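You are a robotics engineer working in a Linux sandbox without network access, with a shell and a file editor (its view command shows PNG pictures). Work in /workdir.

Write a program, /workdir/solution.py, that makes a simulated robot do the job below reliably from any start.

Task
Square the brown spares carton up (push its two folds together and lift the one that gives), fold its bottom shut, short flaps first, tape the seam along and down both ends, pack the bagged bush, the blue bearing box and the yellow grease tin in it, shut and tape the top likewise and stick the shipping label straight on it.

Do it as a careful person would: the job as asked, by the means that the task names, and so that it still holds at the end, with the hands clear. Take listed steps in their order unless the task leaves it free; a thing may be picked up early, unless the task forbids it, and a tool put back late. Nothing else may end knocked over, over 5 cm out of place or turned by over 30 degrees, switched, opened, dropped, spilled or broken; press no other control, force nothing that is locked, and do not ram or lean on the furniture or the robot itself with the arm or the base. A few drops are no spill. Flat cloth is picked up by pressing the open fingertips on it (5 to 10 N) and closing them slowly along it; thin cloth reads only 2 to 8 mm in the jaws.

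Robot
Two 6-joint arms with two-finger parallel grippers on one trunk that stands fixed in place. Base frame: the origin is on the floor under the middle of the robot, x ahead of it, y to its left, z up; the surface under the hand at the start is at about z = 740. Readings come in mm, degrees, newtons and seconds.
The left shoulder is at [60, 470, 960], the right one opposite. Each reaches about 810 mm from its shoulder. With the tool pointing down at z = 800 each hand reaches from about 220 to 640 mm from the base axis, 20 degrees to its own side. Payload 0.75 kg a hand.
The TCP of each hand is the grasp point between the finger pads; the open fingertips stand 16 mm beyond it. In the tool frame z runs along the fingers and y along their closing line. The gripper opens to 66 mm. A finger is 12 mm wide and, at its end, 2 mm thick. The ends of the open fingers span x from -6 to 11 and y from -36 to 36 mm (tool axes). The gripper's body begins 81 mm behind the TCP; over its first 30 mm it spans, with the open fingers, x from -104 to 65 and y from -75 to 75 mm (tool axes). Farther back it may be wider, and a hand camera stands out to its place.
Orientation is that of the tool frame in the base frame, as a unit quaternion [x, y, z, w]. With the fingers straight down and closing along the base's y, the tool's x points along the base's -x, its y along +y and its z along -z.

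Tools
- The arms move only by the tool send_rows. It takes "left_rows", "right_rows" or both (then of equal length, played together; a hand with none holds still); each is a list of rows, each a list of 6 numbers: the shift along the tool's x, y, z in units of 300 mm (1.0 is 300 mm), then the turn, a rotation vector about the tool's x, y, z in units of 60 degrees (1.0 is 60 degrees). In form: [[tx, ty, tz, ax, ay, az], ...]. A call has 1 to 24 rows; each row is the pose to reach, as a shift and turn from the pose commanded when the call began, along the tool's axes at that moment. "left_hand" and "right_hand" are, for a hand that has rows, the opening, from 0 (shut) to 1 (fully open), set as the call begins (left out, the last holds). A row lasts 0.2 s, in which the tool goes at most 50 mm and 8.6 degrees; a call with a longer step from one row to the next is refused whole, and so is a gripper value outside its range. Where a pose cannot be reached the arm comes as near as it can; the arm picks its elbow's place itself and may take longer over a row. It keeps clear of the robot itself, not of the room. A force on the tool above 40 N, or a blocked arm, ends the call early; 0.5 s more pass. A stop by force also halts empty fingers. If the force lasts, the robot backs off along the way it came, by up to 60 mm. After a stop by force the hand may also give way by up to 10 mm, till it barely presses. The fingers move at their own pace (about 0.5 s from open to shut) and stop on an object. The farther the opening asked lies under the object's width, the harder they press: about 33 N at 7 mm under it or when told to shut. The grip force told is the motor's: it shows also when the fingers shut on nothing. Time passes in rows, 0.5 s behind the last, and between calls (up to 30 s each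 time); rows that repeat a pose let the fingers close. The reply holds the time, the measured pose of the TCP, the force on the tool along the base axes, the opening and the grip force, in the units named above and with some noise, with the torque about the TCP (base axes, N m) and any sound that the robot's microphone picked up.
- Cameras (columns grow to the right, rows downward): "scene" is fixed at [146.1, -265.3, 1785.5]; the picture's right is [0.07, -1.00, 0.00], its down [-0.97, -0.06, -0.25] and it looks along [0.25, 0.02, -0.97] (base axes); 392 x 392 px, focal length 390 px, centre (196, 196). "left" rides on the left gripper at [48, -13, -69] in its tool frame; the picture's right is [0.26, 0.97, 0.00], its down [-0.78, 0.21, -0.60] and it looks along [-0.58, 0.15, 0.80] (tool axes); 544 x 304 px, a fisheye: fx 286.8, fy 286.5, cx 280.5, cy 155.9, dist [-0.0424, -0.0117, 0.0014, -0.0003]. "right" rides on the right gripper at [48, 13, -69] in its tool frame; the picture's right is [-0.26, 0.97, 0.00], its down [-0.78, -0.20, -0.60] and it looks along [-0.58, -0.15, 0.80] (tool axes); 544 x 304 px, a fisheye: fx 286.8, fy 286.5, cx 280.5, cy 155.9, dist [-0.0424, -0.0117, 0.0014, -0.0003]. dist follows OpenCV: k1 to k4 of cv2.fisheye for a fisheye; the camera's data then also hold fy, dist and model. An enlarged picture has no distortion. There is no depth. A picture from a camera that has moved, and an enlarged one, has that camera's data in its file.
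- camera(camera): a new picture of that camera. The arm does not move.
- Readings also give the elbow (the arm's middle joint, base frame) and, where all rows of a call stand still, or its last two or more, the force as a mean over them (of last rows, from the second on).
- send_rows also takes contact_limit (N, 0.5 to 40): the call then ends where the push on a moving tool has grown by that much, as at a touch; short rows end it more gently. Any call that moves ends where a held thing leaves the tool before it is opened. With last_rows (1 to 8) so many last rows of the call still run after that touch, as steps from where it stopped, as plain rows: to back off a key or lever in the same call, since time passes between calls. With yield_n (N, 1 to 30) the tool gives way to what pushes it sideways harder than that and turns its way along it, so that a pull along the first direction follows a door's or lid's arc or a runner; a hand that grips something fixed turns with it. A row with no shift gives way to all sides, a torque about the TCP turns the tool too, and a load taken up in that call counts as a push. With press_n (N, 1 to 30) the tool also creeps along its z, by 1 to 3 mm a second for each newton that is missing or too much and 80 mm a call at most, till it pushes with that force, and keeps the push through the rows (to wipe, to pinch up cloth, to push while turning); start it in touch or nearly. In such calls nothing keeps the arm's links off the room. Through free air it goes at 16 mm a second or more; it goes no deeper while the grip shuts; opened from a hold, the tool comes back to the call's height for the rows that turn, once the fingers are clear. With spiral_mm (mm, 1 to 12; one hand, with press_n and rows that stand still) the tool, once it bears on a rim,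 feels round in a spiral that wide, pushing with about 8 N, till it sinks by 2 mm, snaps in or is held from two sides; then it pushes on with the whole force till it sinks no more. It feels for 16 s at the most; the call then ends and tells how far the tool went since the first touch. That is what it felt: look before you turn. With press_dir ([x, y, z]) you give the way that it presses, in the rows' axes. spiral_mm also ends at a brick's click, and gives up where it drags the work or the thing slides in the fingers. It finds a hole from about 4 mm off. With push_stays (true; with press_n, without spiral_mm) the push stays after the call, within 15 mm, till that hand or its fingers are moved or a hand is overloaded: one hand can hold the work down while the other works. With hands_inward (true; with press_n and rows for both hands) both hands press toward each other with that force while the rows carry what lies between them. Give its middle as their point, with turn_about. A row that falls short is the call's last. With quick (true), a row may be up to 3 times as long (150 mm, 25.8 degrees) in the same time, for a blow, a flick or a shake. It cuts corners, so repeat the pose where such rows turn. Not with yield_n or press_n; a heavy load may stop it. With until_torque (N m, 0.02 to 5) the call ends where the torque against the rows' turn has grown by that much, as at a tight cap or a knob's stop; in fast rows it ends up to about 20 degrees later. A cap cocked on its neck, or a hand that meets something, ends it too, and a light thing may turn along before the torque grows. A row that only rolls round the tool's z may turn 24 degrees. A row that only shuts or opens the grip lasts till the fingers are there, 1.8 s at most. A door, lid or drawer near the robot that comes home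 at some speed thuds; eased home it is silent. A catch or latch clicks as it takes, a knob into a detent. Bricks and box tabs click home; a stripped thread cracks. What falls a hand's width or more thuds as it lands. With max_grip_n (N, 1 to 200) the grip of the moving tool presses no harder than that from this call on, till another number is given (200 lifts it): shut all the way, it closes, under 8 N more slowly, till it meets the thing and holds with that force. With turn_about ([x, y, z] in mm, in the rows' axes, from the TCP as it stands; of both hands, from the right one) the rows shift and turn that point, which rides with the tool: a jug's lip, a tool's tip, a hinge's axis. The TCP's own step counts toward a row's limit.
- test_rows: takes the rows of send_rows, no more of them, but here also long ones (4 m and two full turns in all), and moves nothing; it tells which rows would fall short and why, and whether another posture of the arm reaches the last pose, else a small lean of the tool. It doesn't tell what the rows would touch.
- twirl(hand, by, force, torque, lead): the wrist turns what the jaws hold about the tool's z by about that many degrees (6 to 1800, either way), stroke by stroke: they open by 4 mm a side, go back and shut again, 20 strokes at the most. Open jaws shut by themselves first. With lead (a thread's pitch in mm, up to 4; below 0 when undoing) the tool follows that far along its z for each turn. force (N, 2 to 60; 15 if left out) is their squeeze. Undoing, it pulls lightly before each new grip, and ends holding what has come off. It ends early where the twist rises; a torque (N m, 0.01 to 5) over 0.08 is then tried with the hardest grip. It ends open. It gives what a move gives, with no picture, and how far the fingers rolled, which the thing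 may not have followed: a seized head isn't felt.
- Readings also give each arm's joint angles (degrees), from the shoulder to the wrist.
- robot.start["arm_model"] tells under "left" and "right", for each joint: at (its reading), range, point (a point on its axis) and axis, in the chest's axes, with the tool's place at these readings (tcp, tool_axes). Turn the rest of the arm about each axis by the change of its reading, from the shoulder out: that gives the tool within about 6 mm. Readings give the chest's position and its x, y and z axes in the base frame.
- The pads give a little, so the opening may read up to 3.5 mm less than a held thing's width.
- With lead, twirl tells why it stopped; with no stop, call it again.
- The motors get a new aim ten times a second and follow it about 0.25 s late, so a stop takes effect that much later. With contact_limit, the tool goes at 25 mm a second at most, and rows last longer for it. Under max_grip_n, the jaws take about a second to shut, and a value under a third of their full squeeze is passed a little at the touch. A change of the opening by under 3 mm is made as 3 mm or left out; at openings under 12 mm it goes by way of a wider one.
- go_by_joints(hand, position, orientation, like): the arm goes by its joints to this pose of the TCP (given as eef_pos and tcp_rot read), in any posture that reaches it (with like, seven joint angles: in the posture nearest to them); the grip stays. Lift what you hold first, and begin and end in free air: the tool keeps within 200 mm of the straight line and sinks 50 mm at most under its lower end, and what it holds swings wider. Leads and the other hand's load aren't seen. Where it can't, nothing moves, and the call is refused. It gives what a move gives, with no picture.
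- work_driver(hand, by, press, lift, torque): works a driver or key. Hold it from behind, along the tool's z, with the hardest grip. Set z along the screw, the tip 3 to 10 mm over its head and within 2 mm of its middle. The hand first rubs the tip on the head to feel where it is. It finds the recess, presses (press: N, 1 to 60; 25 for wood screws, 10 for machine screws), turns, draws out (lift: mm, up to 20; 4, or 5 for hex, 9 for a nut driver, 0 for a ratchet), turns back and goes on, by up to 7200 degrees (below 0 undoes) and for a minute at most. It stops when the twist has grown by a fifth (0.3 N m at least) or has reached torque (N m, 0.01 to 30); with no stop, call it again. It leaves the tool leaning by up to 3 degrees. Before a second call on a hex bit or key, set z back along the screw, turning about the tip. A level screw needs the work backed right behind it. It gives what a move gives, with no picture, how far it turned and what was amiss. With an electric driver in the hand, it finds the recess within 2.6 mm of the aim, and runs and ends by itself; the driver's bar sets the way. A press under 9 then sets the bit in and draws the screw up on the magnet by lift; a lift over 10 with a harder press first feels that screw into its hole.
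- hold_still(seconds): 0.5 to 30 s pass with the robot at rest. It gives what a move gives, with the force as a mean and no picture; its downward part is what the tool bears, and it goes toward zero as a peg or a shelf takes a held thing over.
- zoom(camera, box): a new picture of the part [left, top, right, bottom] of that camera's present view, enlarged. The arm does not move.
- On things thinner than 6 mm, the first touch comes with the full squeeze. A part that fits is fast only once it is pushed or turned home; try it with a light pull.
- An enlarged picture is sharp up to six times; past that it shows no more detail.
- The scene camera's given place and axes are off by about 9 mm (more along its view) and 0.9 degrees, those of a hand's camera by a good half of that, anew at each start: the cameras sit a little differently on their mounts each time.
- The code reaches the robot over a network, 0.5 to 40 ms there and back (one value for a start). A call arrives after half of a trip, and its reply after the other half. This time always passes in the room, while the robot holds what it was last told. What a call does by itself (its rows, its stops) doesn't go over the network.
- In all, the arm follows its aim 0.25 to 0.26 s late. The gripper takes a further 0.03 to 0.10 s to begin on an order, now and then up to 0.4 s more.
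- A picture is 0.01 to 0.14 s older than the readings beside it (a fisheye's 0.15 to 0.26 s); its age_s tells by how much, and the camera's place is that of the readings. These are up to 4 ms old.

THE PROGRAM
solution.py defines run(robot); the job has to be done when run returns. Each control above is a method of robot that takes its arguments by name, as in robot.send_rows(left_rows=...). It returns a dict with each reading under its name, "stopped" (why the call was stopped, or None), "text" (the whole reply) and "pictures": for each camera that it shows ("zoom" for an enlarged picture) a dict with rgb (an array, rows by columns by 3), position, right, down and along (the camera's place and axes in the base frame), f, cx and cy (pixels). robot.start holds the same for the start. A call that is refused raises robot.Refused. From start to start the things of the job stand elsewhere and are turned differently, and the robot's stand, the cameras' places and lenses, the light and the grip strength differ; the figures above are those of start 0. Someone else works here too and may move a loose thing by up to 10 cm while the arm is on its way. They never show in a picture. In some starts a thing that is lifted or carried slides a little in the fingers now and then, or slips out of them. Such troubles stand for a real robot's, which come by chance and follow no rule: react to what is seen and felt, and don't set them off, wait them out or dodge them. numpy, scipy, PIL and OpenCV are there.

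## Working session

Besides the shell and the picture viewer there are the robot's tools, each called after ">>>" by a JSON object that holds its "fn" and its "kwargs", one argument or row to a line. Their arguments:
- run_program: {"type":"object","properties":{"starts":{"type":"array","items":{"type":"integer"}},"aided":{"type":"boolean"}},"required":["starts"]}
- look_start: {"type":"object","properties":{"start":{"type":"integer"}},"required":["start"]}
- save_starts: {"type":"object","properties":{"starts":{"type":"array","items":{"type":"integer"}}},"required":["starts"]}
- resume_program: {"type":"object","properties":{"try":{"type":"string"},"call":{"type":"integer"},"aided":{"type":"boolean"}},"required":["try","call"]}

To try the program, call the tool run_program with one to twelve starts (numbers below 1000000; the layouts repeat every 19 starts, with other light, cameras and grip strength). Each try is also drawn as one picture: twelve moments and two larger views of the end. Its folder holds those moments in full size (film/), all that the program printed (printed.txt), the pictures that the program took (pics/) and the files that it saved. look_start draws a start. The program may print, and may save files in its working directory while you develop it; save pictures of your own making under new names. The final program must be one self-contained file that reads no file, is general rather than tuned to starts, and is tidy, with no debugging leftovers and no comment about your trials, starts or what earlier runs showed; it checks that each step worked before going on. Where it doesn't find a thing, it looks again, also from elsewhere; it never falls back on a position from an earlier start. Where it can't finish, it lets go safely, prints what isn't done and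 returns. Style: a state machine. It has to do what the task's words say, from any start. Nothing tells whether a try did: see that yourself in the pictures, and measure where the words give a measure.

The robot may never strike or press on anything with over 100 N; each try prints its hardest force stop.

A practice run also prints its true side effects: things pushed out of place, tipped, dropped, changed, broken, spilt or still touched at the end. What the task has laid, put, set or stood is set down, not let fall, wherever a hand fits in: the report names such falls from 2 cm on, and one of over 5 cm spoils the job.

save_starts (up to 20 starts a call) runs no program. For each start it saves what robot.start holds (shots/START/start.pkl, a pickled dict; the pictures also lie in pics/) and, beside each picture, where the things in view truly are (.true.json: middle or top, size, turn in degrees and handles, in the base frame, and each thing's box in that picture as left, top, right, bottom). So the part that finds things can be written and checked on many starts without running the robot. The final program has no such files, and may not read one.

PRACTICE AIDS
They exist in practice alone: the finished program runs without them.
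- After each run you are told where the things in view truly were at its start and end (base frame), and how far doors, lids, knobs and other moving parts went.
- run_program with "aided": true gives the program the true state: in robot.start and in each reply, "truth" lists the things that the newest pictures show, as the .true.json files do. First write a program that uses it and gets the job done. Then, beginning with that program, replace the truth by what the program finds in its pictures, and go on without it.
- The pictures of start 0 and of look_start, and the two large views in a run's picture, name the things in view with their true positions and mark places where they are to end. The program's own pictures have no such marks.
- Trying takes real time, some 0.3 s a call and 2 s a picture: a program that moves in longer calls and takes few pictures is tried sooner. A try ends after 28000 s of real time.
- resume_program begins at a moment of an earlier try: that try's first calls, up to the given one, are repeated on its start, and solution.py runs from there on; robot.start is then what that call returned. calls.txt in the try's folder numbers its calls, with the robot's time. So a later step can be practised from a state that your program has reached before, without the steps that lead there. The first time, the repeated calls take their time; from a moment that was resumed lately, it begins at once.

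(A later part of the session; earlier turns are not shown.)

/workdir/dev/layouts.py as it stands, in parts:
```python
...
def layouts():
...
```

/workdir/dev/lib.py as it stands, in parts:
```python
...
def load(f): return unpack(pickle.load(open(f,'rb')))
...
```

```bash
cd /workdir; cat dev/harness.py dev/mk.sh dev/dry.py dev/rep.sh; for e in 6 13 22 23 24 25 26; do echo "#### e$e"; cat dev/e$e.py; done
```

```text
# ================= DEV HARNESS
import pickle, base64, traceback, time
np.set_printoptions(precision=1, suppress=True, linewidth=250)
LOG=open('log.txt','w')
def say(*a): print(*a,file=LOG,flush=True)
class Spy:
    def __init__(s,robot,n=0): s.r=robot; s.n=n; s.start=robot.start; s.Refused=robot.Refused; s.truth={t['name']:t for t in robot.start.get('truth') or []}; s.fresh=[]; s.raw=[]; s.t=0
    def __getattr__(s,k):
        f=getattr(s.r,k)
        def call(**kw):
            s.n+=1
            r=f(**kw); s.t=r.get('t',s.t); s.text=r.get('text')
            if r.get('truth'): s.fresh=r['truth']; s.truth.update({t['name']:t for t in r['truth']})
            if r.get('stopped'): say('  STOP #%d'%s.n,r['stopped'][:160])
            for key in r:
                if 'sound' in key and r[key]: say('  SOUND #%d'%s.n,r[key])
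            return r
        return call
def pack(o):
    if isinstance(o,(Arm,View)): return ('@',type(o).__name__,pack(o.__dict__))
    if isinstance(o,dict): return {k:pack(v) for k,v in o.items() if k not in('robot','rig','image','masks')}
    return o
def unpack(o):
    if isinstance(o,tuple) and len(o)==3 and isinstance(o[0],str) and o[0]=='@':
        x=globals()[o[1]].__new__(globals()[o[1]]); x.__dict__.update(unpack(o[2])); return x
    if isinstance(o,dict): return {k:unpack(v) for k,v in o.items()}
    return o
def save(g,name,state=None):
    pickle.dump((g.robot.n,pack(g.__dict__),pack(state)),open('ck_'+name+'.pkl','wb')); say('CHECKPOINT',name,'call',g.robot.n,'t',g.robot.t)
def begin(robot):
    """returns rig, state (None when starting afresh)"""
    if CK:
        here=V(*robot.start['left_eef_pos'],*robot.start['right_eef_pos'])
        cks=[pickle.loads(base64.b64decode(c)) for c in CK]
        far=lambda c:norm(V(*c[1]['reading']['left_eef_pos'],*c[1]['reading']['right_eef_pos'])-here)
        c=min(cks,key=far)
        if far(c)<5 or robot.start.get('t',0)>1:
            g=Rig.__new__(Rig); g.__dict__.update(unpack(c[1])); g.robot=Spy(robot,c[0]); g.note(robot.start); say('resumed',round(far(c),1)); return g,unpack(c[2])
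    return Rig(Spy(robot)),None
def calibrated(g):
    """calibration, from the cache where this start is known"""
    here=V(*g.robot.start['left_eef_pos'],*g.robot.start['right_eef_pos'])
    for sig,S,arms,sm,place in pickle.loads(base64.b64decode(KNOWN)):
        if norm(sig-here)<1:
            for h in HANDS: g.arm[h].offset,g.arm[h].mount,g.arm[h].base=arms[h]
            g.scene_mount=sm; g.S=S; return place
    g.S=None; place=calibrate(g)
    pickle.dump((here,{h:(a.offset,a.mount,a.base) for h,a in g.arm.items()},g.scene_mount,place),open('cal.pkl','wb'))
    return place
def show(g,tag='',hands=HANDS):
    for h in hands:
        P,A=g.pose(h),g.aim(h)
        say(f'#{g.robot.n} {tag} {h[0]} p',P[:3,3].round().astype(int),'e',P[:3,3]-A[:3,3],rotvec(P@inv(A)),'F',g.force(h).round().astype(int),'w',g.width(h),'q',g.arm[h].read.round().astype(int))
def keep(v,name):
    cv2.imwrite(name+'.png',v.rgb[:,:,::-1]); pickle.dump(pack(v),open(name+'.pkl','wb')); return v
def tr(g,tag=''):
    out=[]
    for t in sorted(g.robot.fresh,key=lambda t:t['name']):
        n=t['name'].replace('brown spares ','').replace('carton ','')
        if 'now' in t: out.append(''.join(w[0] for w in n.split())+f"={t['now']:.0f}")
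        elif n in('carton',) or 'tape' in n: out.append(f"{n}@{V(*t['centre']).astype(int)} y{t.get('yaw')} t{t.get('tilt')}")
    say('   TRUTH',tag,' '.join(out))
def run(robot):
    try: main(*begin(robot))
    except Exception: say(traceback.format_exc()); print('EXC')
def gaze(h,target,direction,dist,y):
    """pose whose camera looks at target along direction"""
    c=LENS[h]; T=facing((0,0,0),direction,y)@inv(facing((0,0,0),c[:3,2],Y))
    T[:3,3]=V(*target)-unit(direction)*dist-T[:3,:3]@c[:3,3]; return T
def zoomat(g,h,point,size):
    v=g.see(h); u=v.project(point); k=min(size/2*v.f[0]/norm(point-v.pose[:3,3]),150)
    u=np.clip(u,k,V(544,304)-k)
    return g.picture(h,g.robot.zoom(camera=h,box=np.r_[u-k,u+k].tolist())['pictures']['zoom'])
def pic(g,name,p=(340,-170,900),size=520):
    v=g.look(V(*p),size); v.truth=g.robot.fresh; keep(v,name); tr(g,name)
def stance(g,guess):
    t={t['name'][20:]:V(*t['centre']) for t in g.robot.fresh if 'centre' in t}
    if not all(k in t for k in ('left wall','right wall')): say('no truth'); return guess
    m=(t['left wall']+t['right wall'])/2; return shift(m[0],m[1],740)@turn(z=bearing(t['left wall']-t['right wall'])-90)
def walls(g):
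    say('   WALLS',*[f"{t['name'][20:]}={V(*t['centre'])}" for t in g.robot.fresh if t['name'].endswith('wall') and 'centre' in t])
B=[block(shift(526,80,777),120,118,75),block(shift(261,49,755),50,50,30),block(shift(369,117,760),42,42,40)]
GB=[block(shift(399,-566,769)@turn(z=10),307,125,58)]
class Tape:
    def __init__(s,g,S,top,H): s.g,s.S,s.top,s.H=g,S,top,H
    def go(s,ps,F=(0,0),step=8):
        g,S,H=s.g,s.S,s.H; Gs=[S@gun_at(p[0],s.top+p[1],*p[2:]) for p in ps]
        g.move({'right':[G@H for G in Gs]},step=step,swing=5,push={'right':gun_push(Gs[-1],H,S[:3,:3]@V(0,*F))})
        say('#',g.robot.n,V(*ps[-1]),'roller',apply(inv(S)@g.pose('right')@inv(H),ROLLER)-s.top*Z,'F',S[:3,:3].T@g.force('right'),'T',S[:3,:3].T@V(*g.reading['right_torque'])*10,'w',g.width('right'),'L',apply(inv(S),g.pose('left')[:3,3]).round(),(S[:3,:3].T@g.force('left')).round())
def inhand(g,H):
    G=g.pose('right')@inv(H)
    for cam in ('scene','right','left'):
        g.look(G[:3,3],400) if cam=='scene' else g.see(cam)
        t=[t for t in g.robot.fresh if 'gun' in t['name']]
        if t:
            t=t[0]; a=apply(inv(G),V(*t['centre']))-V(-38,-10,0); b=apply(inv(G),V(*t['handles'][0]))-V(-131.4,-27,0)
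            say('   INHAND',cam,'mid',a,'handle',b,'roller~',a+(a-b)*1.5,'w',g.width('right'),g.reading['right_grasp_force'],'q',g.arm['right'].read.round()); return
    say('   INHAND none',g.width('right'))
def twist(t): return (t.S[:3,:3].T@V(*t.g.reading['right_torque']))[0]
def bear(t,p,s,F,free,push):
    """s: +1 presses toward +y"""
    lever=(176*cos(p[2])+33*sin(p[2]))/1000
    for _ in range(4):
        t.go([p]*2,(s*push,0)); f=-s*(twist(t)-free)/lever; say('     felt %.1f push %.1f'%(f,push))
        if abs(f-F)<0.3: break
        push+=np.clip(1.3*(F-f),-2,2.5)
    return push,lever
def putback(g,G,H):
    lifted=shift(z=150)@G@H; upright=facing(V(400,-500,1100),-Z,lifted[:3,1])
    swing=(bearing(g.aim('right')[:3,1])-bearing(upright[:3,1]))%360
    turns=[shift(*upright[:3,3])@turn(z=swing*t)@shift(*-upright[:3,3])@upright for t in (1,2/3,1/3,0)]
    g.move({'right':turns[0]},step=25,swing=5,push={'right':gun_push(turns[0]@inv(H),H,NO_PUSH)})
    g.move({'right':turns[1:]},swing=6,push={'right':gun_push(upright@inv(H),H,NO_PUSH)})
    g.move({'right':[lifted,shift(z=35)@G@H]},step=25,swing=5,push={'right':gun_push(G,H,NO_PUSH)}); inhand(g,H)
    g.move({'right':G@H},step=6,push={'right':NO_PUSH}); show(g,'down',['right'])
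    g.move({'right':[G@H]*3+[G@H@shift(z=-60),lifted]},step=20,grip={'right':48}); pic(g,'back',G[:3,3],400)
def seewall(g,S,top,name):
    tgt=apply(S,V(0,-124,top-30))
    def make(a,e): return [gaze('right',tgt,S[:3,:3]@V(sin(e),cos(e),-0.7),230,V(cos(a),sin(a),0))@turn(y=8)]
    o,_,q=choose(g.arm['right'],make,[(a,e) for a in (0,30,180,210) for e in (0,20,40)],B+GB); travel(g,'right',make(*o)[0],q,B+GB+[carton_block(S,top)]); g.grip({'right':66},2)
    keep(zoomat(g,'right',tgt,200),name)
#!/bin/bash
# mk.sh exp.py [checkpoint.pkl ...]
cd /workdir; cat dev/p[0-9]_*.py dev/harness.py > solution.py; X=$1; shift
echo "CK=[" >> solution.py; for c in "$@"; do echo "'$(base64 -w0 $c)'," >> solution.py; done; echo "]" >> solution.py
python3 dev/cache.py >> solution.py; cat $X >> solution.py; python3 -m py_compile solution.py
# dry.py [start] : run solution.py against a kinematic mock
import sys,pickle,base64,os,numpy as np
os.chdir('/workdir/tmp'); ns={'__name__':'x'}; exec(compile(open('/workdir/solution.py').read(),'solution.py','exec'),ns); globals().update({k:v for k,v in ns.items() if k!='__name__'})
S=int(sys.argv[1]); st=pickle.load(open(f'/workdir/shots/{S}/start.pkl','rb'))
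import json
TR={}
for c in ('left','right','scene'): TR.update({t['name']:t for t in json.load(open(f'/workdir/shots/{S}/pics/000_{c}.true.json'))['things']})
class Mock:
    class Refused(Exception): pass
    def __init__(s):
        s.start=dict(st,truth=list(TR.values())); s.t=0
        if CK:
            c=pickle.loads(base64.b64decode(CK[int(sys.argv[2]) if len(sys.argv)>2 else 0])); s.start.update(c[1]['reading']); s.q={h:c[1]['arm'][h][2]['sent'].copy() for h in HANDS}
        else: s.q={h:np.delete(V(*st[h+'_joint angles']),2) for h in HANDS}
        s.worst={h:(999,None) for h in HANDS}; s.n=0
    def rep(s,**k):
        r={'t':s.t,'stopped':None,'text':'','pictures':dict(st['pictures'],zoom=st['pictures']['scene'])}; s.n+=1
        for h in HANDS:
            r[h+'_joint angles']=np.insert(s.q[h]+sag(s.q[h]),2,0).tolist(); r[h+'_force']=[0,0,0]; r[h+'_torque']=[0,0,0]; r[h+'_grip_width']=20; r[h+'_eef_pos']=forward(h,s.q[h])[:3,3]
        return r
    def send_rows(s,**k):
        for h in HANDS:
            if h+'_rows' in k:
                T0=forward(h,s.q[h]); n=len(k[h+'_rows'])
                for r in k[h+'_rows']:
                    q=min(inverse(h,T0@small(V(*r)*np.repeat([300,60],3))),key=lambda q:np.abs(q-s.q[h]).sum())
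                    if np.abs(q-s.q[h]).max()>22: print('  BIG STEP',s.n,h,s.q[h].round(),q.round())
                    s.q[h]=q
        s.t+=0.2*n+0.5; return s.rep()
    def go_by_joints(s,hand,like,**k): s.q[hand]=np.delete(V(*like),2); s.t+=2.5; return s.rep()
    def __getattr__(s,k): return lambda **kw:s.rep()
m=Mock(); ns['run'](m); ns['LOG'].close(); L=open('log.txt').read().splitlines()
print('\n'.join(l[:170] for l in L if 'TRUTH' not in l and (len(sys.argv)>3 or not l.startswith(('#','  '))or 'File' in l))); print('t',round(m.t),'calls',m.n)
#!/bin/bash
cd /workdir; rm -f tmp/a.png; N=$(ls runs | tail -1 | cut -c1-3); date; for R in runs/${N}_*; do echo == $R; cat $R/log.txt | cut -c1-${CUT:-220}; done; [ -n "$1" ] && python3 dev/mont.py last "$@"
#### e6
def phi(g,F,name=None):
    v=g.look(F[:3,3]+V(0,-40,60),560); t={t['name']:t for t in g.robot.fresh}
    if name: keep(v,name)
    l=t.get('brown spares carton left wall'); b=t.get('brown spares carton back wall'); c=t.get('brown spares carton')
    return (l and l['now'], b and (round(180-b['now'],1),b['centre']))
def square(g,F):
    def L(y,z,a): return F@shift(0,y,z)@turn(x=-a)@turn(z=-90)@DOWN@shift(x=2)@TIP
    def R(y,z,a): return F@shift(0,y,z)@turn(x=a)@turn(z=90)@DOWN@shift(x=5,z=11)@shift(z=-11)@shift(z=11)@TIP@shift(z=0)
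    CON=V(-5.4,0,5)   # contact on the right finger
    def R(y,z,a): return F@shift(0,y,z)@turn(x=a)@turn(z=90)@DOWN@shift(*-CON)
    def corner(h): return apply(inv(F)@g.pose(h),V(-2,0,16) if h=='left' else CON)
    def st(tag,*a): say('  ',tag,corner('left'),corner('right'),g.force('left').round(),g.force('right').round(),*a)
    g.jump('left',L(140,150,20)); g.jump('right',R(-310,150,0))
    g.move({'left':L(130,30,22),'right':R(-302,40,0)},grip={'left':36,'right':36})
    yA=120; aL=24; zr=14
    g.move({'left':L(yA+5,10*sin(aL)+10,aL),'right':R(yA-422,20,0)})
    g.move({'left':L(yA+5,10*sin(aL)-2,aL),'right':R(yA-422,zr,0)},step=4); zl=corner('left')[2]; st('down')
    g.move({'left':L(yA+5,zl-1,aL),'right':R(yA-397,zr,0)},step=4,push={'left':V(0,0,-6)}); st('contact')
    yA=corner('left')[1]; yC=corner('right')[1]
    g.move({'left':[L(yA,zl-1,aL)]*4,'right':R(yC,zr,0)},push={'left':V(0,-8,-6),'right':V(0,8,0)})
    g.move({'left':L(yA,zl-1,aL),'right':R(yC,zr+14,0)},step=6); st('lifted')
    g.stay(HANDS,6,push={'left':V(0,-20,-7),'right':V(0,20,-1)}); st('20N')
    g.move({'left':L(yA,zl-1,aL),'right':R(yC+3,zr+60,0)},step=6); st('up')
    for Fq in (24,27,30):
        if corner('left')[1]-corner('right')[1]<yA-yC-13: break
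        g.stay(HANDS,2,push={'left':V(0,-Fq,-6),'right':V(0,Fq,-Fq*0.15)}); st(Fq)
    else: return
    def arc(p,d=0): return R(yC-d+170*(1-cos(p)),170*sin(p)+7.4,np.interp(p,[40,80,110,150],[0,-25,-25,-45]))
    g.move({'left':[L(yA,zl-1,aL)]*2,'right':arc(25)},push={'left':V(0,-5,-6),'right':V(0,5,-1)}); st('25',phi(g,F,'a25'))
    g.move({'left':L(yA,zl+2,aL),'right':[arc(p) for p in np.linspace(25,45,4)[1:]]},step=15,push={'left':V(0,-2,0),'right':V(0,2,0)}); st(45,phi(g,F,'a45'))
    d=170 if g.S==15 else 110
    g.move({'left':L(yA-d,zl+4,35),'right':arc(45,d)},step=12); st('shifted',phi(g,F,'a46'))
    g.move({'left':L(yA-d,zl+4,35),'right':[arc(p,d) for p in np.linspace(45,80,6)[1:]]},step=15,push={'left':V(0,-3,0),'right':V(0,3,0)}); st(80,phi(g,F,'a80'))
    g.stay(HANDS,push={'right':V(0,3,-7)})
    g.move({'left':[L(yA-d+60,60,35),L(yA+100,250,10)]},push={'left':V(0,0,0)},step=20); st('alone',phi(g,F,'a81'))
    save(g,'alone',dict(F=F,yC=yC,d=d))
    over(g,F,yC,d,PM if g.S==15 else 135)
def over(g,F,yC,d,p1):
    CON=V(-5.4,0,5)
    def R(y,z,a): return F@shift(0,y,z)@turn(x=a)@turn(z=90)@DOWN@shift(*-CON)
    def arc(p,d=0): return R(yC-d+170*(1-cos(p)),170*sin(p)+7.4,np.interp(p,[40,80,110,135,170],[0,-25,-25,-30,-20]))
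    def st(tag,*a): say('  ',tag,apply(inv(F)@g.pose('right'),CON),g.force('right').round(),*a)
    g.move({'right':[arc(p,d) for p in np.linspace(80,100,4)]},step=15,push={'right':V(0,3,-7)})
    g.move({'right':[arc(p,d) for p in np.linspace(100,p1,7)[1:]]},step=15,push={'right':V(0,1,-3)}); st(p1,phi(g,F))
    if g.S==13:
        g.move({'right':arc(135,d)},step=5); g.stay(['right'],6,push={'right':V(0,14,-24)}); st('pressed',phi(g,F)); g.stay(['right'],3,push={'right':V(0,1,-3)})
    for a,b in ((p1,100),(100,75),(75,45)):
        g.move({'right':[arc(p,d) for p in np.linspace(a,b,5)[1:]]},step=12,push={'right':V(0,1,0)}); st(b,phi(g,F))
    save(g,'sq',dict(F=F))
PM=130
def main(g,st):
    import os; say(os.getcwd())
    if st: return over(g,st['F'],st['yC'],st['d'],PM)
    x,y,yaw=calibrated(g); F=shift(x,y,TABLE)@turn(z=yaw)
    square(g,F)
#### e13
def gunat(p,lean):
    T=np.eye(4); T[:3,:3]=np.column_stack([-Z,-Y,-X]); return shift(*p)@turn(x=-lean)@T@shift(-104,60)
H=shift(-84,-27,-6)@turn(y=-36)@DOWN
def takegun(g,B):
    g.jump('right',PARK['right']); g.look(V(449,-566,780),380); t=g.robot.truth.get('red tape gun',dict(centre=(399,-566,769),yaw=10)); G=shift(*t['centre'])@turn(z=t['yaw'])@shift(38,10)
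    g.jump('right',G@H@shift(z=-120)); g.move({'right':G@H@shift(z=-40)},grip={'right':50}); g.move({'right':G@H},step=10)
    g.grip({'right':0},6)
    g.move({'right':shift(z=40)@G@H},step=8,push={'right':5*Z}); g.move({'right':shift(z=200)@G@H},step=25);show(g,'lift',['right'])
    return G
B=[block(shift(526,80,777),120,118,75),block(shift(399,-566,769)@turn(z=10),307,125,58),block(shift(261,49,755),50,50,30),block(shift(369,117,760),42,42,40)]
def main(g,st):
    S=shift(340,-175,740)@turn(z=24)
    g.move({'right':shift(0,-20,60)@g.aim('right')},push={'right':V(0,0,0)})
    turn_carton(g,shift(370,-247,828.7)@turn(z=1),S@shift(z=136.8),(-136.8,136.8,-88.7,88.7),90,(0,30),B); pic(g,'a'); S=stance(g,S); save(g,'stood',dict(S=S))
    fold_short_flaps(g,S,183.6,B); pic(g,'b'); S=stance(g,S); g.jump('left',PARK['left']); save(g,'half',dict(S=S))
    crease_short_flap(g,S,183.6,'left',B); pic(g,'c'); S=stance(g,S)
    crease_short_flap(g,S,183.6,'right',B); pic(g,'d'); S=stance(g,S); save(g,'shorts',dict(S=S))
    fold_long_flaps(g,S,187.6,B); pic(g,'e')
    G=takegun(g,B); pic(g,'f'); S=stance(g,S)
    g.move({'right':S@gunat((0,-190,215),0)@H},step=25,swing=5); pic(g,'g'); keep(g.see('left'),'h'); save(g,'gun',dict(S=S,G=G))
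#### e22
def main(g,st):
    S,G,H=st['S'],st['G'],st['H']; top=191.3; t=Stroke(g,S,top,H); off=135.7; L=62
    def see(n): keep(g.see('left'),n+'l'); pic(g,n+'s',(290,-70,900),260)
    keep(g.see('right'),'r0')
    g.stay(['left'],3,push={'left':-16*Z})
    t.go([(-160,-60,5)],step=15); t.go([(-141,-60,5)],step=5); say('free',t.felt(-1))
    push=t.on_wall(-1,-off,(-60,-40,-20,-5),5,5)
    dy=t.roller()[1]+off; inhand(g,H); keep(g.see('right'),'r1')
    t.go([(-off,3,5)],(push*0.7,0)); t.go([(-136+dy,14,6),(-124+dy,19,8),(-115+dy,19,10)])
    t.go([(-115+dy,14,10)]*3,(0,-8)); dz=t.roller()[2]-12
    t.go([(-60,12+dz,15),(10,12+dz,18)],(0,-8),8)
    g.move({'left':shift(*S[:3,:3]@V(0,10,25))@g.aim('left')},step=10,push={'left':NO_PUSH})
    g.move({'left':[corner_hold(S,top,30),corner_hold(S,top,8)]},step=20,swing=3,grip={'left':20})
    g.move({'left':corner_hold(S,top)},step=5); g.stay(['left'],3,push={'left':-16*Z})
    t.go([(60,12+dz,30),(105,12+dz,50)],(0,-7),8); t.go([(123+dy,12+dz,57)],(0,-6))
    t.go([(142+dy,8,L),(142+dy,-14,L)]); say('free',t.felt(1))
    push=t.on_wall(1,off+dy,(-14,-30,-45,-60),L,5)
    inhand(g,H); keep(g.see('right'),'r2'); save(g,'wall',dict(S=S,G=G,H=H,dy=dy,dz=dz))
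    t.go([(138+dy,-60,37),(142+dy,-55,22)],(-3,0)); t.go([(160,-55,45),(175,-55,55)],step=5); see('a')
    t.go([(165,-20,45)],step=5); see('b')
    t.go([(165,10,40)],step=5); see('c')
    t.go([(165,50,30)],step=5); see('d')
    putback(g,G,H); seewall(g,S,top,'w')
    g.move({'left':shift(*S[:3,:3]@V(0,60,60))@g.aim('left')},push={'left':NO_PUSH})
    tgt=apply(S,V(0,124,top-30))
    def make(a,e): return [gaze('left',tgt,S[:3,:3]@V(sin(e),-cos(e),-0.7),230,V(cos(a),sin(a),0))@turn(y=8)]
    o,_,q=choose(g.arm['left'],make,[(a,e) for a in (0,30,180,210) for e in (0,-20,-40)],B+GB); travel(g,'left',make(*o)[0],q,B+GB+[carton_block(S,top)]); g.grip({'left':66},2)
    keep(zoomat(g,'left',tgt,200),'v'); g.jump('left',PARK['left']); g.jump('right',PARK['right']); pic(g,'top',S[:3,3]+190*Z,330); save(g,'taped',dict(S=S,G=G,H=H))
#### e23
def carry(g,h,name,src,dst,depth,B,extra=[]):
    cost,ways=plan_carry(g.arm[h],name,src,dst,depth,B)
    if not ways: return False
    (q,pick),(p,put)=ways; w=ITEMS[name][0]
    travel(g,h,pick[0],q,B+extra); g.grip({h:66},2); g.settle([h]); v=g.see(h); v.truth=g.robot.fresh; keep(v,'h_'+name[:3]+h[0])
    g.move({h:[shift(z=30)@pick[1]]},step=25); g.move({h:pick[1]},step=10); show(g,'at',[h])
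    g.grip({h:0},5); g.move({h:pick[0]},step=20); show(g,'up',[h]); v=g.see(h); v.truth=g.robot.fresh; keep(v,'i_'+name[:3]+h[0])
    g.arm[h].load=V([0,0,10,38]); travel(g,h,put[0],p,B+extra); g.arm[h].load=Arm.load
    g.move({h:shift(z=25)@put[1]},step=20); show(g,'near',[h]); g.move({h:shift(z=-2)@put[1]},step=6); show(g,'down',[h]); pic(g,'p_'+name[:3]+h[0],put[1][:3,3],400)
    g.grip({h:w+10},3); g.move({h:[shift(z=30)@put[1],put[0]]},step=20)
    return True
def main(g,st):
    S=st['S']; pic(g,'a'); S=stance(g,S); Bf=B[:1]
    things={'blue bearing box':shift(284,238,740)@turn(z=-159),'yellow grease tin':shift(261,49,740),'bagged bush':shift(369,117,740)}
    S2=shift(350,-185,740)@turn(z=26)
    turn_carton(g,S@shift(z=136.8),S2@shift(z=54.5),(-88.7,88.7,-136.8,54.5),180,(0,-30),B+GB)
    for h in HANDS: travel(g,h,PARK[h],g.arm[h].solve(PARK[h],V(0,0,90,0,90,0)),B+GB+[carton_block(S2,191)])
    pic(g,'b'); S=stance(g,S2); walls(g); say(S[:3,3],bearing(S[:2,0])); save(g,'flipped',dict(st,S=S))
    packed=[]
    for name in ('yellow grease tin','blue bearing box','bagged bush'):
        others=Bf+GB+[item_block(n,p) for n,p in things.items() if n!=name]+open_carton(S,191)
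        dst=S@shift(*BERTHS[name],6); C=[carton_block(S,191)]
        if not carry(g,'right',name,things[name],dst,191,others,C):
            spot=shift(300,40,740)
            carry(g,'left',name,things[name],spot,0,others,C); travel(g,'left',PARK['left'],g.arm['left'].solve(PARK['left'],V(0,0,90,0,90,0)),others+C)
            pic(g,'r_'+name[:3],spot[:3,3],300); t=g.robot.truth.get(name,dict(centre=spot[:3,3],yaw=0)); say(t)
            carry(g,'right',name,shift(*t['centre'][:2],740)@turn(z=t['yaw']),dst,191,others,C)
        things[name]=dst
        travel(g,'right',PARK['right'],g.arm['right'].solve(PARK['right'],V(0,0,90,0,90,0)),others+C)
        pic(g,'c_'+name[:3]); S=stance(g,S); say('  ',[(n[:4],apply(inv(S),g.robot.truth[n]['centre']),g.robot.truth[n].get('tilt')) for n in things if n in g.robot.truth],S[:3,3],bearing(S[:2,0]))
    save(g,'packed',dict(st,S=S))
#### e24
def main(g,st):
    S=st['S']; top=191.3; Lb=shift(500,80,815); C=[carton_block(S,top)]; h='left'
    def side(n,tgt,d=(0.2,1,-0.35)):
        keep(zoomat(g,'right',tgt,260),n+'r'); pic(g,n+'s',tgt,300); t=g.robot.truth.get('shipping label'); say('   LABEL',t)
    def P(x,z,pitch,flip): return Lb@tips_at(V(x,0,z),V(cos(pitch),0,-sin(pitch)),flip*V(sin(pitch),0,cos(pitch)))
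    def make(pitch,flip): return [P(-85,70,pitch,flip),P(-85,0,pitch,flip),P(-43,0,pitch,flip),P(-60,25,pitch,flip),P(-110,80,pitch,flip)]
    o,_,q=choose(g.arm[h],make,[(25,1),(25,-1)],B+C,28); w=make(*o); flip=o[1]
    tgt=V(450,80,830)
    def mk(a,e): return [gaze('right',tgt,V(sin(e),cos(e),-0.9),330,V(cos(a),sin(a),0))@turn(y=8)]
    o2,_,q2=choose(g.arm['right'],mk,[(a,e) for a in (0,180,30,210) for e in (0,-15,15,-30)],B+GB+C); travel(g,'right',mk(*o2)[0],q2,B+GB+C)
    travel(g,h,w[0],q,B+C); g.move({h:w[1]},grip={h:28},step=20); g.settle([h]); keep(g.see(h),'al'); side('a',tgt)
    g.move({h:w[2]},step=8); show(g,'in',[h]); keep(g.see(h),'bl'); side('b',tgt)
    g.grip({h:0},5); show(g,'shut',[h]); side('c',tgt); save(g,'pinched',dict(st,flip=flip))
    g.move({h:w[3]},step=6); show(g,'pull',[h]); side('d',tgt)
    g.move({h:w[4]},step=10); show(g,'off',[h]); keep(g.see(h),'el'); side('e',tgt); save(g,'label',dict(st,flip=flip))
#### e25
def main(g,st):
    S=shift(354.5,-176,740)@turn(z=31.4); top=191.3; C=[carton_block(S,top)]; h='left'; flip=st['flip']
    Lb=S@shift(43,0,top)@turn(z=-90)
    def side(n):
        pic(g,n+'s',Lb[:3,3],300); keep(g.see('right'),n+'r'); t=g.robot.truth.get('shipping label'); say('   LABEL',apply(inv(Lb),t['centre']),t['yaw'],t['tilt'],t['foot_top_z'])
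    def P(x,z,pitch): return Lb@tips_at(V(x,0,z),V(cos(pitch),0,-sin(pitch)),flip*V(sin(pitch),0,cos(pitch)))
    def R(x,z,lean,f): return Lb@tips_at(V(x,0,z+5*sin(lean)),V(-sin(lean),0,-cos(lean)),f*Y)
    def mk(lean,f): return [R(120,90,lean,f),R(40,30,lean,f),R(40,0,lean,f),R(-50,0,lean,f)]
    o,_,q=choose(g.arm['right'],mk,[(l,f) for l in (15,30) for f in (1,-1)],B+GB,50); travel(g,'right',mk(*o)[0],q,B+GB+C); g.grip({'right':50},2)
    g.move({h:[shift(z=140)@g.aim(h),P(-20,90,25)]},step=25); g.settle([h]); side('a')
    g.move({h:P(-20,60,25)},step=8); side('b')
    g.move({h:[P(-30,35,25),P(-37,12,27)]},step=6); show(g,'laid',[h]); side('c')
    g.move({'right':R(40,20,*o)},step=20); g.move({'right':R(40,0,*o)},step=6); g.stay(['right'],3,push={'right':-8*Z}); show(g,'press')
    g.move({'right':[R(40,12,*o),R(15,12,*o)]},step=10,push={'right':NO_PUSH}); g.move({'right':R(15,0,*o)},step=6); g.stay(['right'],3,push={'right':-8*Z}); side('d')
    g.move({h:P(-37,17,27)},grip={h:14},step=2); side('e')
    g.move({h:P(-70,17,27)},step=5); show(g,'out'); side('f')
    g.move({h:P(-130,80,27)},step=20); side('g')
    for x in (-8,-30,-50):
        g.move({'right':[shift(z=12)@g.aim('right'),R(x,14,*o)]},step=10,push={'right':NO_PUSH}); g.move({'right':R(x,0,*o)},step=6); g.stay(['right'],3,push={'right':-8*Z})
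    g.move({'right':R(120,90,*o)},step=15,push={'right':NO_PUSH}); side('h')
#### e26
def main(g,st):
    global KNOWN
    KNOWN=base64.b64encode(pickle.dumps([])); see=g.see; k=[0]
    def spy(c):
        v=see(c); k[0]+=1; v.truth=g.robot.fresh; keep(v,'k%02d%s'%(k[0],c[0])); return v
    g.see=spy; place=calibrated(g); del g.see
    def kp(v,n): v.truth=g.robot.fresh; keep(v,n); return v
    for c in ('scene','left','right'): kp(g.see(c),'p'+c[0])
    T=g.robot.truth
    for n in ('bagged bush','blue bearing box','yellow grease tin','shipping label','red tape gun'):
        if n in T: kp(g.look(V(*T[n]['centre']),400 if 'gun' in n else 260),'z'+n[:3])
    t=T['red tape gun']; G=shift(*t['centre'])@turn(z=t['yaw'])@shift(38,10); H=gun_grip(35,180)
    way=[shift(z=100)@G@H@shift(x=-30,z=-60),G@H@shift(z=-60),G@H]
    o,_,q=choose(g.arm['right'],lambda:way,[()],[],48); travel(g,'right',way[0],q,[]); g.settle(['right']); kp(g.see('right'),'g0')
    g.move({'right':way[1]},grip={'right':48}); g.settle(['right']); kp(g.see('right'),'g1')
    g.move({'right':way[2]},step=10); g.stay(['right'],1); kp(g.see('right'),'g2'); g.move({'right':way[1::-1]})
    save(g,'cal',dict(place=place))
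    F=shift(*place[:2],TABLE+11)@turn(z=place[2])@shift(y=-85); say('place',place)
    d=shift(*F[:3,3]+V(np.clip(370-place[0],-40,40),15,0))@turn(z=place[2]-np.sign(place[2])*6)
    def make(lean,roll): return [A@tips_at(V(0,0,z),V(sin(lean),0,-cos(lean)),V(sin(roll),cos(roll),0)) for A,z in ((F,80),(F,0),(d,0),(d,80))]
    o,_,q=choose(g.arm['right'],make,[(l,r) for l in (0,20) for r in (0,180)]); w=make(*o)
    travel(g,'right',w[0],q,[]); g.move({'right':shift(z=15)@w[1]},grip={'right':66}); g.move({'right':w[1]},step=6); g.stay(['right'],3,push={'right':-10*Z}); show(g,'press',['right'])
    g.move({'right':w[2]},step=8,swing=2); g.stay(['right'],2); show(g,'dragged',['right'])
    g.move({'right':shift(z=20)@w[2]},step=8,push={'right':NO_PUSH}); g.move({'right':w[3]}); g.jump('right',PARK['right'])
    p=flat_carton(kp(g.look(F[:3,3],650),'d')); W=d@shift(y=85); say('want',V(*W[:2,3],bearing(W[:2,0]))-place,'got',p-place)
```

```bash
cd /workdir; ls runs | tr '\n' ' '; echo; for r in runs/019_*; do echo == $r; cut -c1-200 $r/log.txt; done; cat dev/lib.py; cat dev/cache.py; python3 - <<'E'
import pickle
L=pickle.load(open('/workdir/dev/layouts.pkl','rb'))
print(type(L)); 
k=list(L)[0] if isinstance(L,dict) else 0
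print(L[k])
E
```

```text
002_start0 003_start7 004_start7 005_start10 005_start13 005_start7 006_start13 007_start13 008_start13 008_start7 009_start10 009_start13 009_start15 009_start7 010_start15 011_start13 011_start15 011_start7 012_start13 012_start15 012_start7 013_start13 013_start7 014_start13 014_start7 015_start13 015_start7 016_start15 017_start13 017_start15 018_start13 019_start13 020_start15 021_start13 022_start13 023_start13 024_start13 025_start13 026_start13 027_start13 028_start13 029_start13 030_start13 031_start13 032_start13 033_start13 034_start13 035_start13 036_start13 037_start13 038_start13 039_start13 040_start13 041_start13 042_start13 043_start13 044_start13 045_start13 046_start13 047_start13 048_start13 049_start13 050_start13 051_start13 052_start13 053_start13 054_start1 054_start10 054_start12 054_start14 054_start2 054_start8 
== runs/019_start13
/workdir/runs/019_start13
   130 [  -3.3 -111.7  134.5] [-3. -2.  2.] (None, None)
   pressed [ -2.2 -95.3 126.2] [ -1. -10.  28.] (None, None)
   100 [  -0.7 -191.2  173.7] [3. 2. 1.] (None, None)
   75 [   0.2 -264.9  170.3] [2. 0. 0.] (None, None)
   45 [  -0.  -341.5  125.4] [1. 0. 1.] (None, None)
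CHECKPOINT sq call 34 t 44.6
import glob,pickle,json,time,os,sys
for f in sorted(glob.glob('/workdir/dev/p[0-9]_*.py')): exec(compile(open(f).read(),f,'exec'))
np.set_printoptions(precision=1, suppress=True, linewidth=200)
say=print
h_=open('/workdir/dev/harness.py').read(); exec(h_[h_.index('def pack'):h_.index('def save')])
def load(f): return unpack(pickle.load(open(f,'rb')))
def truth(s):
    T={}
    for c in ('left','right','scene'): T.update({t['name']:t for t in json.load(open(f'/workdir/shots/{s}/pics/000_{c}.true.json'))['things']})
    return T
def trueplace(T):
    for n,off in (('left wall',V(0,35)),('back wall',V(0,-170))):
        t=T.get('brown spares carton '+n)
        if t:
            yaw=bearing(-V(*t['axis'])); return V(*(V(*t['centre'][:2])-turn(z=yaw)[:2,:2]@off),yaw)
def ortho(v,z,x0,x1,y0,y1,k=3,T=np.eye(4)):
    xs=np.arange(x0,x1,1/k); ys=np.arange(y1,y0,-1/k)
    P=np.stack([*np.meshgrid(xs,ys),np.full((len(ys),len(xs)),z)],-1)
    u=v.project(apply(T,P)).astype(np.float32)-0.5
    im=cv2.remap(v.rgb[:,:,::-1],u[...,0],u[...,1],cv2.INTER_CUBIC).copy()
    for x in range(int(np.ceil(x0/20))*20,x1,20):
        cv2.line(im,(int((x-x0)*k),0),(int((x-x0)*k),8),(255,255,255)); cv2.putText(im,str(x),(int((x-x0)*k)-10,20),0,0.33,(255,255,255))
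        for y in range(int(np.ceil(y0/20))*20,y1,20):
            cv2.circle(im,(int((x-x0)*k),int((y1-y)*k)),1,(255,255,255),-1)
    for y in range(int(np.ceil(y0/20))*20,y1,20): cv2.putText(im,str(y),(0,int((y1-y)*k)+4),0,0.33,(255,255,255))
    return im
def why(arm,way,blocks,opening=66):
    way=dense(way); out=[]
    for first in inverse(arm.hand,way[0]):
        path=[first]
        for i,T in enumerate(way):
            q=arm.solve(T,path[-1],-90)
            if q is None: out.append('reach@%d/%d'%(i,len(way))); break
            path.append(q)
        else:
            path=np.array(path[1:]); G=np.array([gaps(hull(arm,q,opening),FIXED+blocks) for q in path]); i,j=np.unravel_index(G.argmin(),G.shape)
            m=np.minimum(path-LIMITS[:,0],LIMITS[:,1]-path); a,b=np.unravel_index(m.argmin(),m.shape)
            out.append('room %.0f(b%d@%d/%d) jolt %.0f marg %.0f(q%d@%d) q5 %.0f q3 %.0f'%(G.min(),j,i,len(way),np.abs(np.diff(path,axis=0)).max(),m.min(),b+1,a,np.abs(path[:,4]).min(),path[:,2].min()))
    return ' | '.join(out) or 'reach@0'
import glob,pickle,base64,numpy as np,os
K={}
for f in sorted(glob.glob('/workdir/runs/009_*/ck_cal.pkl')):
    S=int(f.split('start')[1].split('/')[0]); n,g,st=pickle.load(open(f,'rb')); s0=pickle.load(open(f'/workdir/shots/{S}/start.pkl','rb'))
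    K[S]=(np.r_[s0['left_eef_pos'],s0['right_eef_pos']],S,{h:(a[2]['offset'],a[2]['mount'],a[2]['base']) for h,a in g['arm'].items()},g['scene_mount'],st['place'])
for f in sorted(glob.glob('/workdir/runs/*/cal.pkl')):
    S=int(f.split('start')[1].split('/')[0]); sig,a,sm,p=pickle.load(open(f,'rb')); K[S]=(sig,S,a,sm,p)
print("KNOWN='%s'"%base64.b64encode(pickle.dumps(list(K.values()))).decode())
<class 'dict'>
{'brown spares carton': {'name': 'brown spares carton', 'centre': [386.0, -213.0, 742.0], 'size': [240.0, 101.0, 4.0], 'yaw': -79.0, 'tilt': 0, 'foot_top_z': [740.0, 743.0]}, 'bagged bush': {'name': 'bagged bush', 'centre': [295.0, 28.0, 760.0], 'size': [42.0, 42.0, 40.0], 'yaw': -78.0, 'tilt': 0, 'foot_top_z': [740.0, 780.0], 'box': [82, 225, 102, 244]}, 'brown spares carton inside': {'name': 'brown spares carton inside', 'top': [343.0, -222.0, 828.0], 'size': [228.0, 158.0], 'yaw': -79.0}, 'blue bearing box': {'name': 'blue bearing box', 'centre': [350.0, 136.0, 751.0], 'size': [52.0, 52.0, 22.0], 'yaw': -157.0, 'tilt': 0, 'foot_top_z': [740.0, 762.0], 'box': [44, 200, 69, 225]}, 'yellow grease tin': {'name': 'yellow grease tin', 'centre': [474.0, 160.0, 755.0], 'size': [50.0, 50.0, 30.0], 'yaw': 13.0, 'tilt': 0, 'foot_top_z': [740.0, 770.0], 'box': [42, 157, 64, 178]}, 'shipping label': {'name': 'shipping label', 'centre': [515.0, 11.0, 815.0], 'size': [76.0, 114.0, 0.0], 'yaw': -75.0, 'tilt': 0, 'foot_top_z': [814.0, 816.0], 'box': [86, 126, 121, 172]}, 'brown spares carton left wall': {'name': 'brown spares carton left wall', 'centre': [380.0, -179.0, 749.0], 'moves': 'turns', 'axis': [-0.98, -0.19, 0.0], 'pivot': [396.0, -262.0, 750.0], 'now': 2.0, 'shut_open': [90.0, 0.0], 'box': [140, 189, 207, 230]}, 'brown spares carton back wall': {'name': 'brown spares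 carton back wall', 'centre': [418.0, -380.0, 752.0], 'moves': 'turns', 'axis': [-0.98, -0.19, 0.0], 'pivot': [441.0, -498.0, 750.0], 'now': 178.0, 'shut_open': [90.0, 0.0], 'box': [202, 175, 296, 223]}, 'brown spares carton left bottom flap': {'name': 'brown spares carton left bottom flap', 'centre': [291.0, -196.0, 749.0], 'handles': [[262.0, -229.0, 750.0]], 'moves': 'turns', 'axis': [0.19, -0.98, 0.03], 'pivot': [334.0, -188.0, 749.0], 'now': 0.0, 'shut_open': [90.0, 0.0], 'box': [145, 221, 210, 262]}, 'brown spares carton front bottom flap': {'name': 'brown spares carton front bottom flap', 'centre': [294.0, -231.0, 742.0], 'handles': [[253.0, -199.0, 742.0]], 'moves': 'turns', 'axis': [-0.19, 0.98, 0.0], 'pivot': [337.0, -223.0, 742.0], 'now': 0.0, 'shut_open': [90.0, 0.0], 'box': [148, 223, 237, 263]}, 'brown spares carton left top flap': {'name': 'brown spares carton left top flap', 'centre': [468.0, -162.0, 749.0], 'handles': [[502.0, -156.0, 749.0]], 'moves': 'turns', 'axis': [-0.19, 0.98, -0.03], 'pivot': [426.0, -170.0, 749.0], 'now': 0.0, 'shut_open': [90.0, 0.0], 'box': [139, 163, 199, 196]}, 'brown spares carton front top flap': {'name': 'brown spares carton front top flap', 'centre': [479.0, -196.0, 742.0], 'handles': [[513.0, -189.0, 742.0]], 'moves': 'turns', 'axis': [0.19, -0.98, 0.0], 'pivot': [436.0, -204.0, 742.0], 'now': 0.0, 'shut_open': [90.0, 0.0]}, 'brown spares carton back bottom flap': {'name': 'brown spares carton back bottom flap', 'centre': [326.0, -398.0, 752.0], 'handles': [[299.0, -443.0, 752.0]], 'moves': 'turns', 'axis': [0.19, -0.98, 0.0], 'pivot': [369.0, -390.0, 752.0], 'now': 0.0, 'shut_open': [90.0, 0.0], 'box': [208, 211, 301, 254]}, 'brown spares carton back top flap': {'name': 'brown spares carton back top flap', 'centre': [511.0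, -363.0, 752.0], 'handles': [[545.0, -356.0, 752.0]], 'moves': 'turns', 'axis': [-0.19, 0.98, 0.0], 'pivot': [468.0, -371.0, 752.0], 'now': 0.0, 'shut_open': [90.0, 0.0], 'box': [202, 146, 287, 186]}, 'label feeder': {'name': 'label feeder', 'centre': [540.0, 18.0, 777.0], 'size': [120.0, 118.0, 75.0], 'yaw': -75.0, 'tilt': 0, 'foot_top_z': [740.0, 815.0], 'box': [77, 116, 132, 170]}, 'carton leaflet': {'name': 'carton leaflet', 'centre': [740.0, -391.0, 873.0], 'size': [420.0, 193.0, 265.0], 'yaw': -95.0, 'tilt': 0, 'foot_top_z': [740.0, 1005.0], 'box': [179, 4, 364, 132]}}
```

View /workdir/start0/pics/000_scene.png

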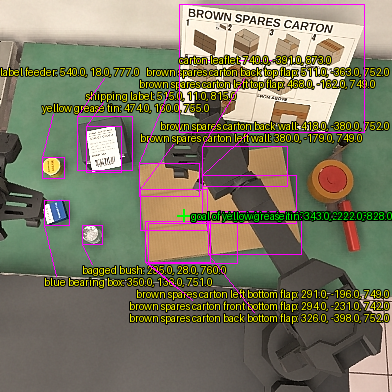

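```bash
cd /workdir; for r in runs/017_* runs/018_* runs/020_*; do echo == $r; cut -c1-200 $r/log.txt; done; ls runs/018_start13 runs/019_start13
```

```text
== runs/017_start13
/workdir/runs/017_start13
   down [ -1.8 126.6   4. ] [  -1.1 -301.2   13.8] [-2.  5.  6.] [ 0. -0.  1.]
   contact [  1.6 128.1   3.7] [  -2.2 -282.5   12.5] [-0.  2.  9.] [-1. -3. -0.]
   lifted [  0.  127.9   4.1] [  -1.6 -281.7   28.1] [2. 3. 4.] [-0. -5. -1.]
   20N [  1.2 126.5   4.7] [  -1.6 -281.4   28.6] [ 1. 16.  6.] [  2. -16.  -1.]
   up [ -2.3 124.6   4.1] [   1.3 -270.3   76.4] [ 0. 12. -1.] [ -1. -10.   0.]
   25 [ -2.4 125.7   3.8] [   0.  -268.2   80.6] [2. 2. 4.] [-2. -6. -1.] (26.1, (26.1, [371.0, -291.0, 820.0]))
   45 [  1.9 131.8   4.1] [   0.2 -235.6  127.5] [ 1.  1. -3.] [-0. -3. -2.] (40.9, (40.9, [373.0, -259.0, 864.0]))
   shifted [ 2.8 22.5  9.2] [  -0.2 -343.4  127.6] [-2.  6.  0.] [ 3. -2. -0.] (42.8, (42.8, [373.0, -367.0, 867.0]))
   80 [ 1.4 18.6 10.5] [  -0.8 -251.7  173.8] [-1.  6. -0.] [-3. -4.  4.] (83.0, (83.0, [372.0, -274.0, 918.0]))
   alone [ -0.1 229.5 248.7] [  -0.1 -251.4  173.8] [-1. -2. -2.] [-1. -4. 11.] (80.6, (80.6, [372.0, -274.0, 913.0]))
CHECKPOINT alone call 21 t 29.7
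   125 [  -3.5 -122.5  143.4] [-3. -2.  0.] (126.6, (126.6, [370.0, -144.0, 882.0]))
   135 [  -0.6 -103.2  127. ] [-2. -6.  5.] (135.0, (135.0, [370.0, -125.0, 865.0]))
   120 [  -1.9 -136.4  155.6] [3. 2. 0.] (120.1, (120.1, [370.0, -160.0, 892.0]))
   100 [  -1.1 -190.7  176. ] [3. 3. 2.] (100.3, (100.3, [371.0, -214.0, 913.0]))
   80 [  -0.4 -251.4  175.9] [1. 1. 3.] (79.6, (79.6, [371.0, -275.0, 913.0]))
   60 [   0.1 -306.8  154.9] [ 3. -0. -0.] (59.1, (59.1, [372.0, -332.0, 891.0]))
   40 [  -0.3 -350.7  114.8] [ 1. -0.  1.] (54.0, (54.0, [372.0, -344.0, 883.0]))
   later [  -0.3 -350.7  114.8] [ 1. -0.  1.] (54.0, (54.0, [372.0, -344.0, 883.0]))
== runs/017_start15
/workdir/runs/017_start15
   down [ -0.7 127.8   4.7] [  -2.6 -302.7   12.5] [-4.  7. 10.] [-0.  0.  1.]
   contact [ -0.4 127.5   4.8] [   0.4 -281.4   13.7] [-3.  6. 12.] [-1. -5.  0.]
   lifted [  1.  127.5   4.8] [   1.5 -280.6   29. ] [1. 5. 5.] [ 0. -6. -3.]
   20N [  0.7 127.6   4.6] [   1.4 -280.4   29. ] [-0. 20.  6.] [  0. -18.   0.]
   up [ -1.3 124.5   4.9] [   2.2 -269.5   77.6] [-0. 14. -1.] [  0. -11.   0.]
   25 [ -1.2 125.    4.8] [   1.4 -267.4   80.6] [1. 1. 5.] [-1. -6. -0.] (25.6, (25.6, [320.0, -192.0, 819.0]))
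   45 [  0.3 131.4   4.7] [   1.  -234.7  127.2] [ 1.  3. -3.] [-0. -4.  0.] (40.4, (40.4, [321.0, -159.0, 863.0]))
   shifted [  0.7 -38.5   8.6] [  -2.  -399.6  127.4] [-2.  6. -0.] [ 4. -2.  0.] (45.3, (45.3, [319.0, -324.0, 867.0]))
   80 [  2.6 -41.3   9.7] [   0.5 -311.6  173.8] [-3.  7. -1.] [-4. -4.  6.] (82.0, (82.0, [322.0, -236.0, 917.0]))
   alone [  2.8 227.8 250.3] [   0.7 -310.3  173.2] [ 0. -0. -2.] [-1. -4.  8.] (78.9, (78.9, [322.0, -234.0, 912.0]))
CHECKPOINT alone call 21 t 29.9
   125 [  -2.7 -179.8  143.6] [-1. -2.  2.] (125.8, (125.8, [321.0, -102.0, 883.0]))
  STOP #25 stopped in row 9 (right hand): the force on the tool passed its limit at 46 N (the readings are from after the stop); the commanded pose is now the measured one
   160 [  15.4 -153.   126.5] [ 1. -0.  2.] (135.0, (135.0, [322.0, -75.0, 865.0]))
  STOP #27 stopped in row 5 (right hand): the force on the tool passed its limit at 51 N (the readings are from after the stop); the commanded pose is now the measured one
   120 [  18.4 -151.6  127.1] [-0. -1.  5.] (135.0, (135.0, [322.0, -74.0, 865.0]))
   100 [  -1.3 -249.7  177.2] [2. 2. 1.] (96.6, (96.6, [319.0, -175.0, 914.0]))
   80 [  -0.5 -307.7  177.4] [ 2.  1. -1.] (82.0, (82.0, [318.0, -218.0, 914.0]))
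   60 [   0.  -362.7  156.9] [ 3.  1. -1.] (81.8, (81.8, [318.0, -219.0, 914.0]))
   40 [  -2.  -409.4  116.4] [ 0. -0.  2.] (81.8, (81.8, [318.0, -219.0, 914.0]))
   later [  -2.  -409.4  116.4] [ 0. -0.  2.] (81.8, (81.8, [318.0, -219.0, 914.0]))
== runs/018_start13
/workdir/runs/018_start13
   130 [  -3.3 -111.7  134.5] [-3. -3.  2.] (131.1, (131.1, [370.0, -133.0, 873.0]))
   held [  -3.3 -111.7  134.5] [-3. -3.  2.] (131.1, (131.1, [371.0, -132.0, 873.0]))
   115 [  -0.8 -149.1  160.6] [ 2.  2. -0.] (115.7, (115.7, [371.0, -171.0, 899.0]))
   100 [  -1.8 -192.   175.2] [1. 1. 0.] (100.1, (100.1, [371.0, -215.0, 913.0]))
   85 [  -0.8 -234.9  177.8] [3. 1. 1.] (85.0, (85.0, [371.0, -260.0, 915.0]))
   70 [   0.1 -279.1  168.4] [ 2. -0.  1.] (69.9, (69.9, [372.0, -303.0, 905.0]))
   50 [   1.2 -331.7  138.3] [ 0. -0.  3.] (49.5, (49.5, [372.0, -355.0, 875.0]))
   later [   1.2 -331.7  138.3] [ 0. -0.  3.] (48.3, (48.3, [371.0, -356.0, 872.0]))
CHECKPOINT sq call 38 t 72.4
== runs/020_start15
/workdir/runs/020_start15
   130 [  -3.5 -169.7  135.5] [ 0. -1.  3.] (None, None)
   100 [  -1.3 -250.1  172.8] [ 2.  2. -1.] (None, None)
   75 [  -1.9 -323.2  170.6] [2. 2. 0.] (None, None)
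   45 [  -1.1 -400.8  126.9] [1. 1. 1.] (None, None)
CHECKPOINT sq call 30 t 40.1
runs/018_start13:
c0.pkl
c0.png
calls.txt
ck_sq.pkl
film
film.png
log.txt
pics
printed.txt
solution.py

runs/019_start13:
calls.txt
ck_sq.pkl
film
film.png
log.txt
pics
printed.txt
solution.py
```

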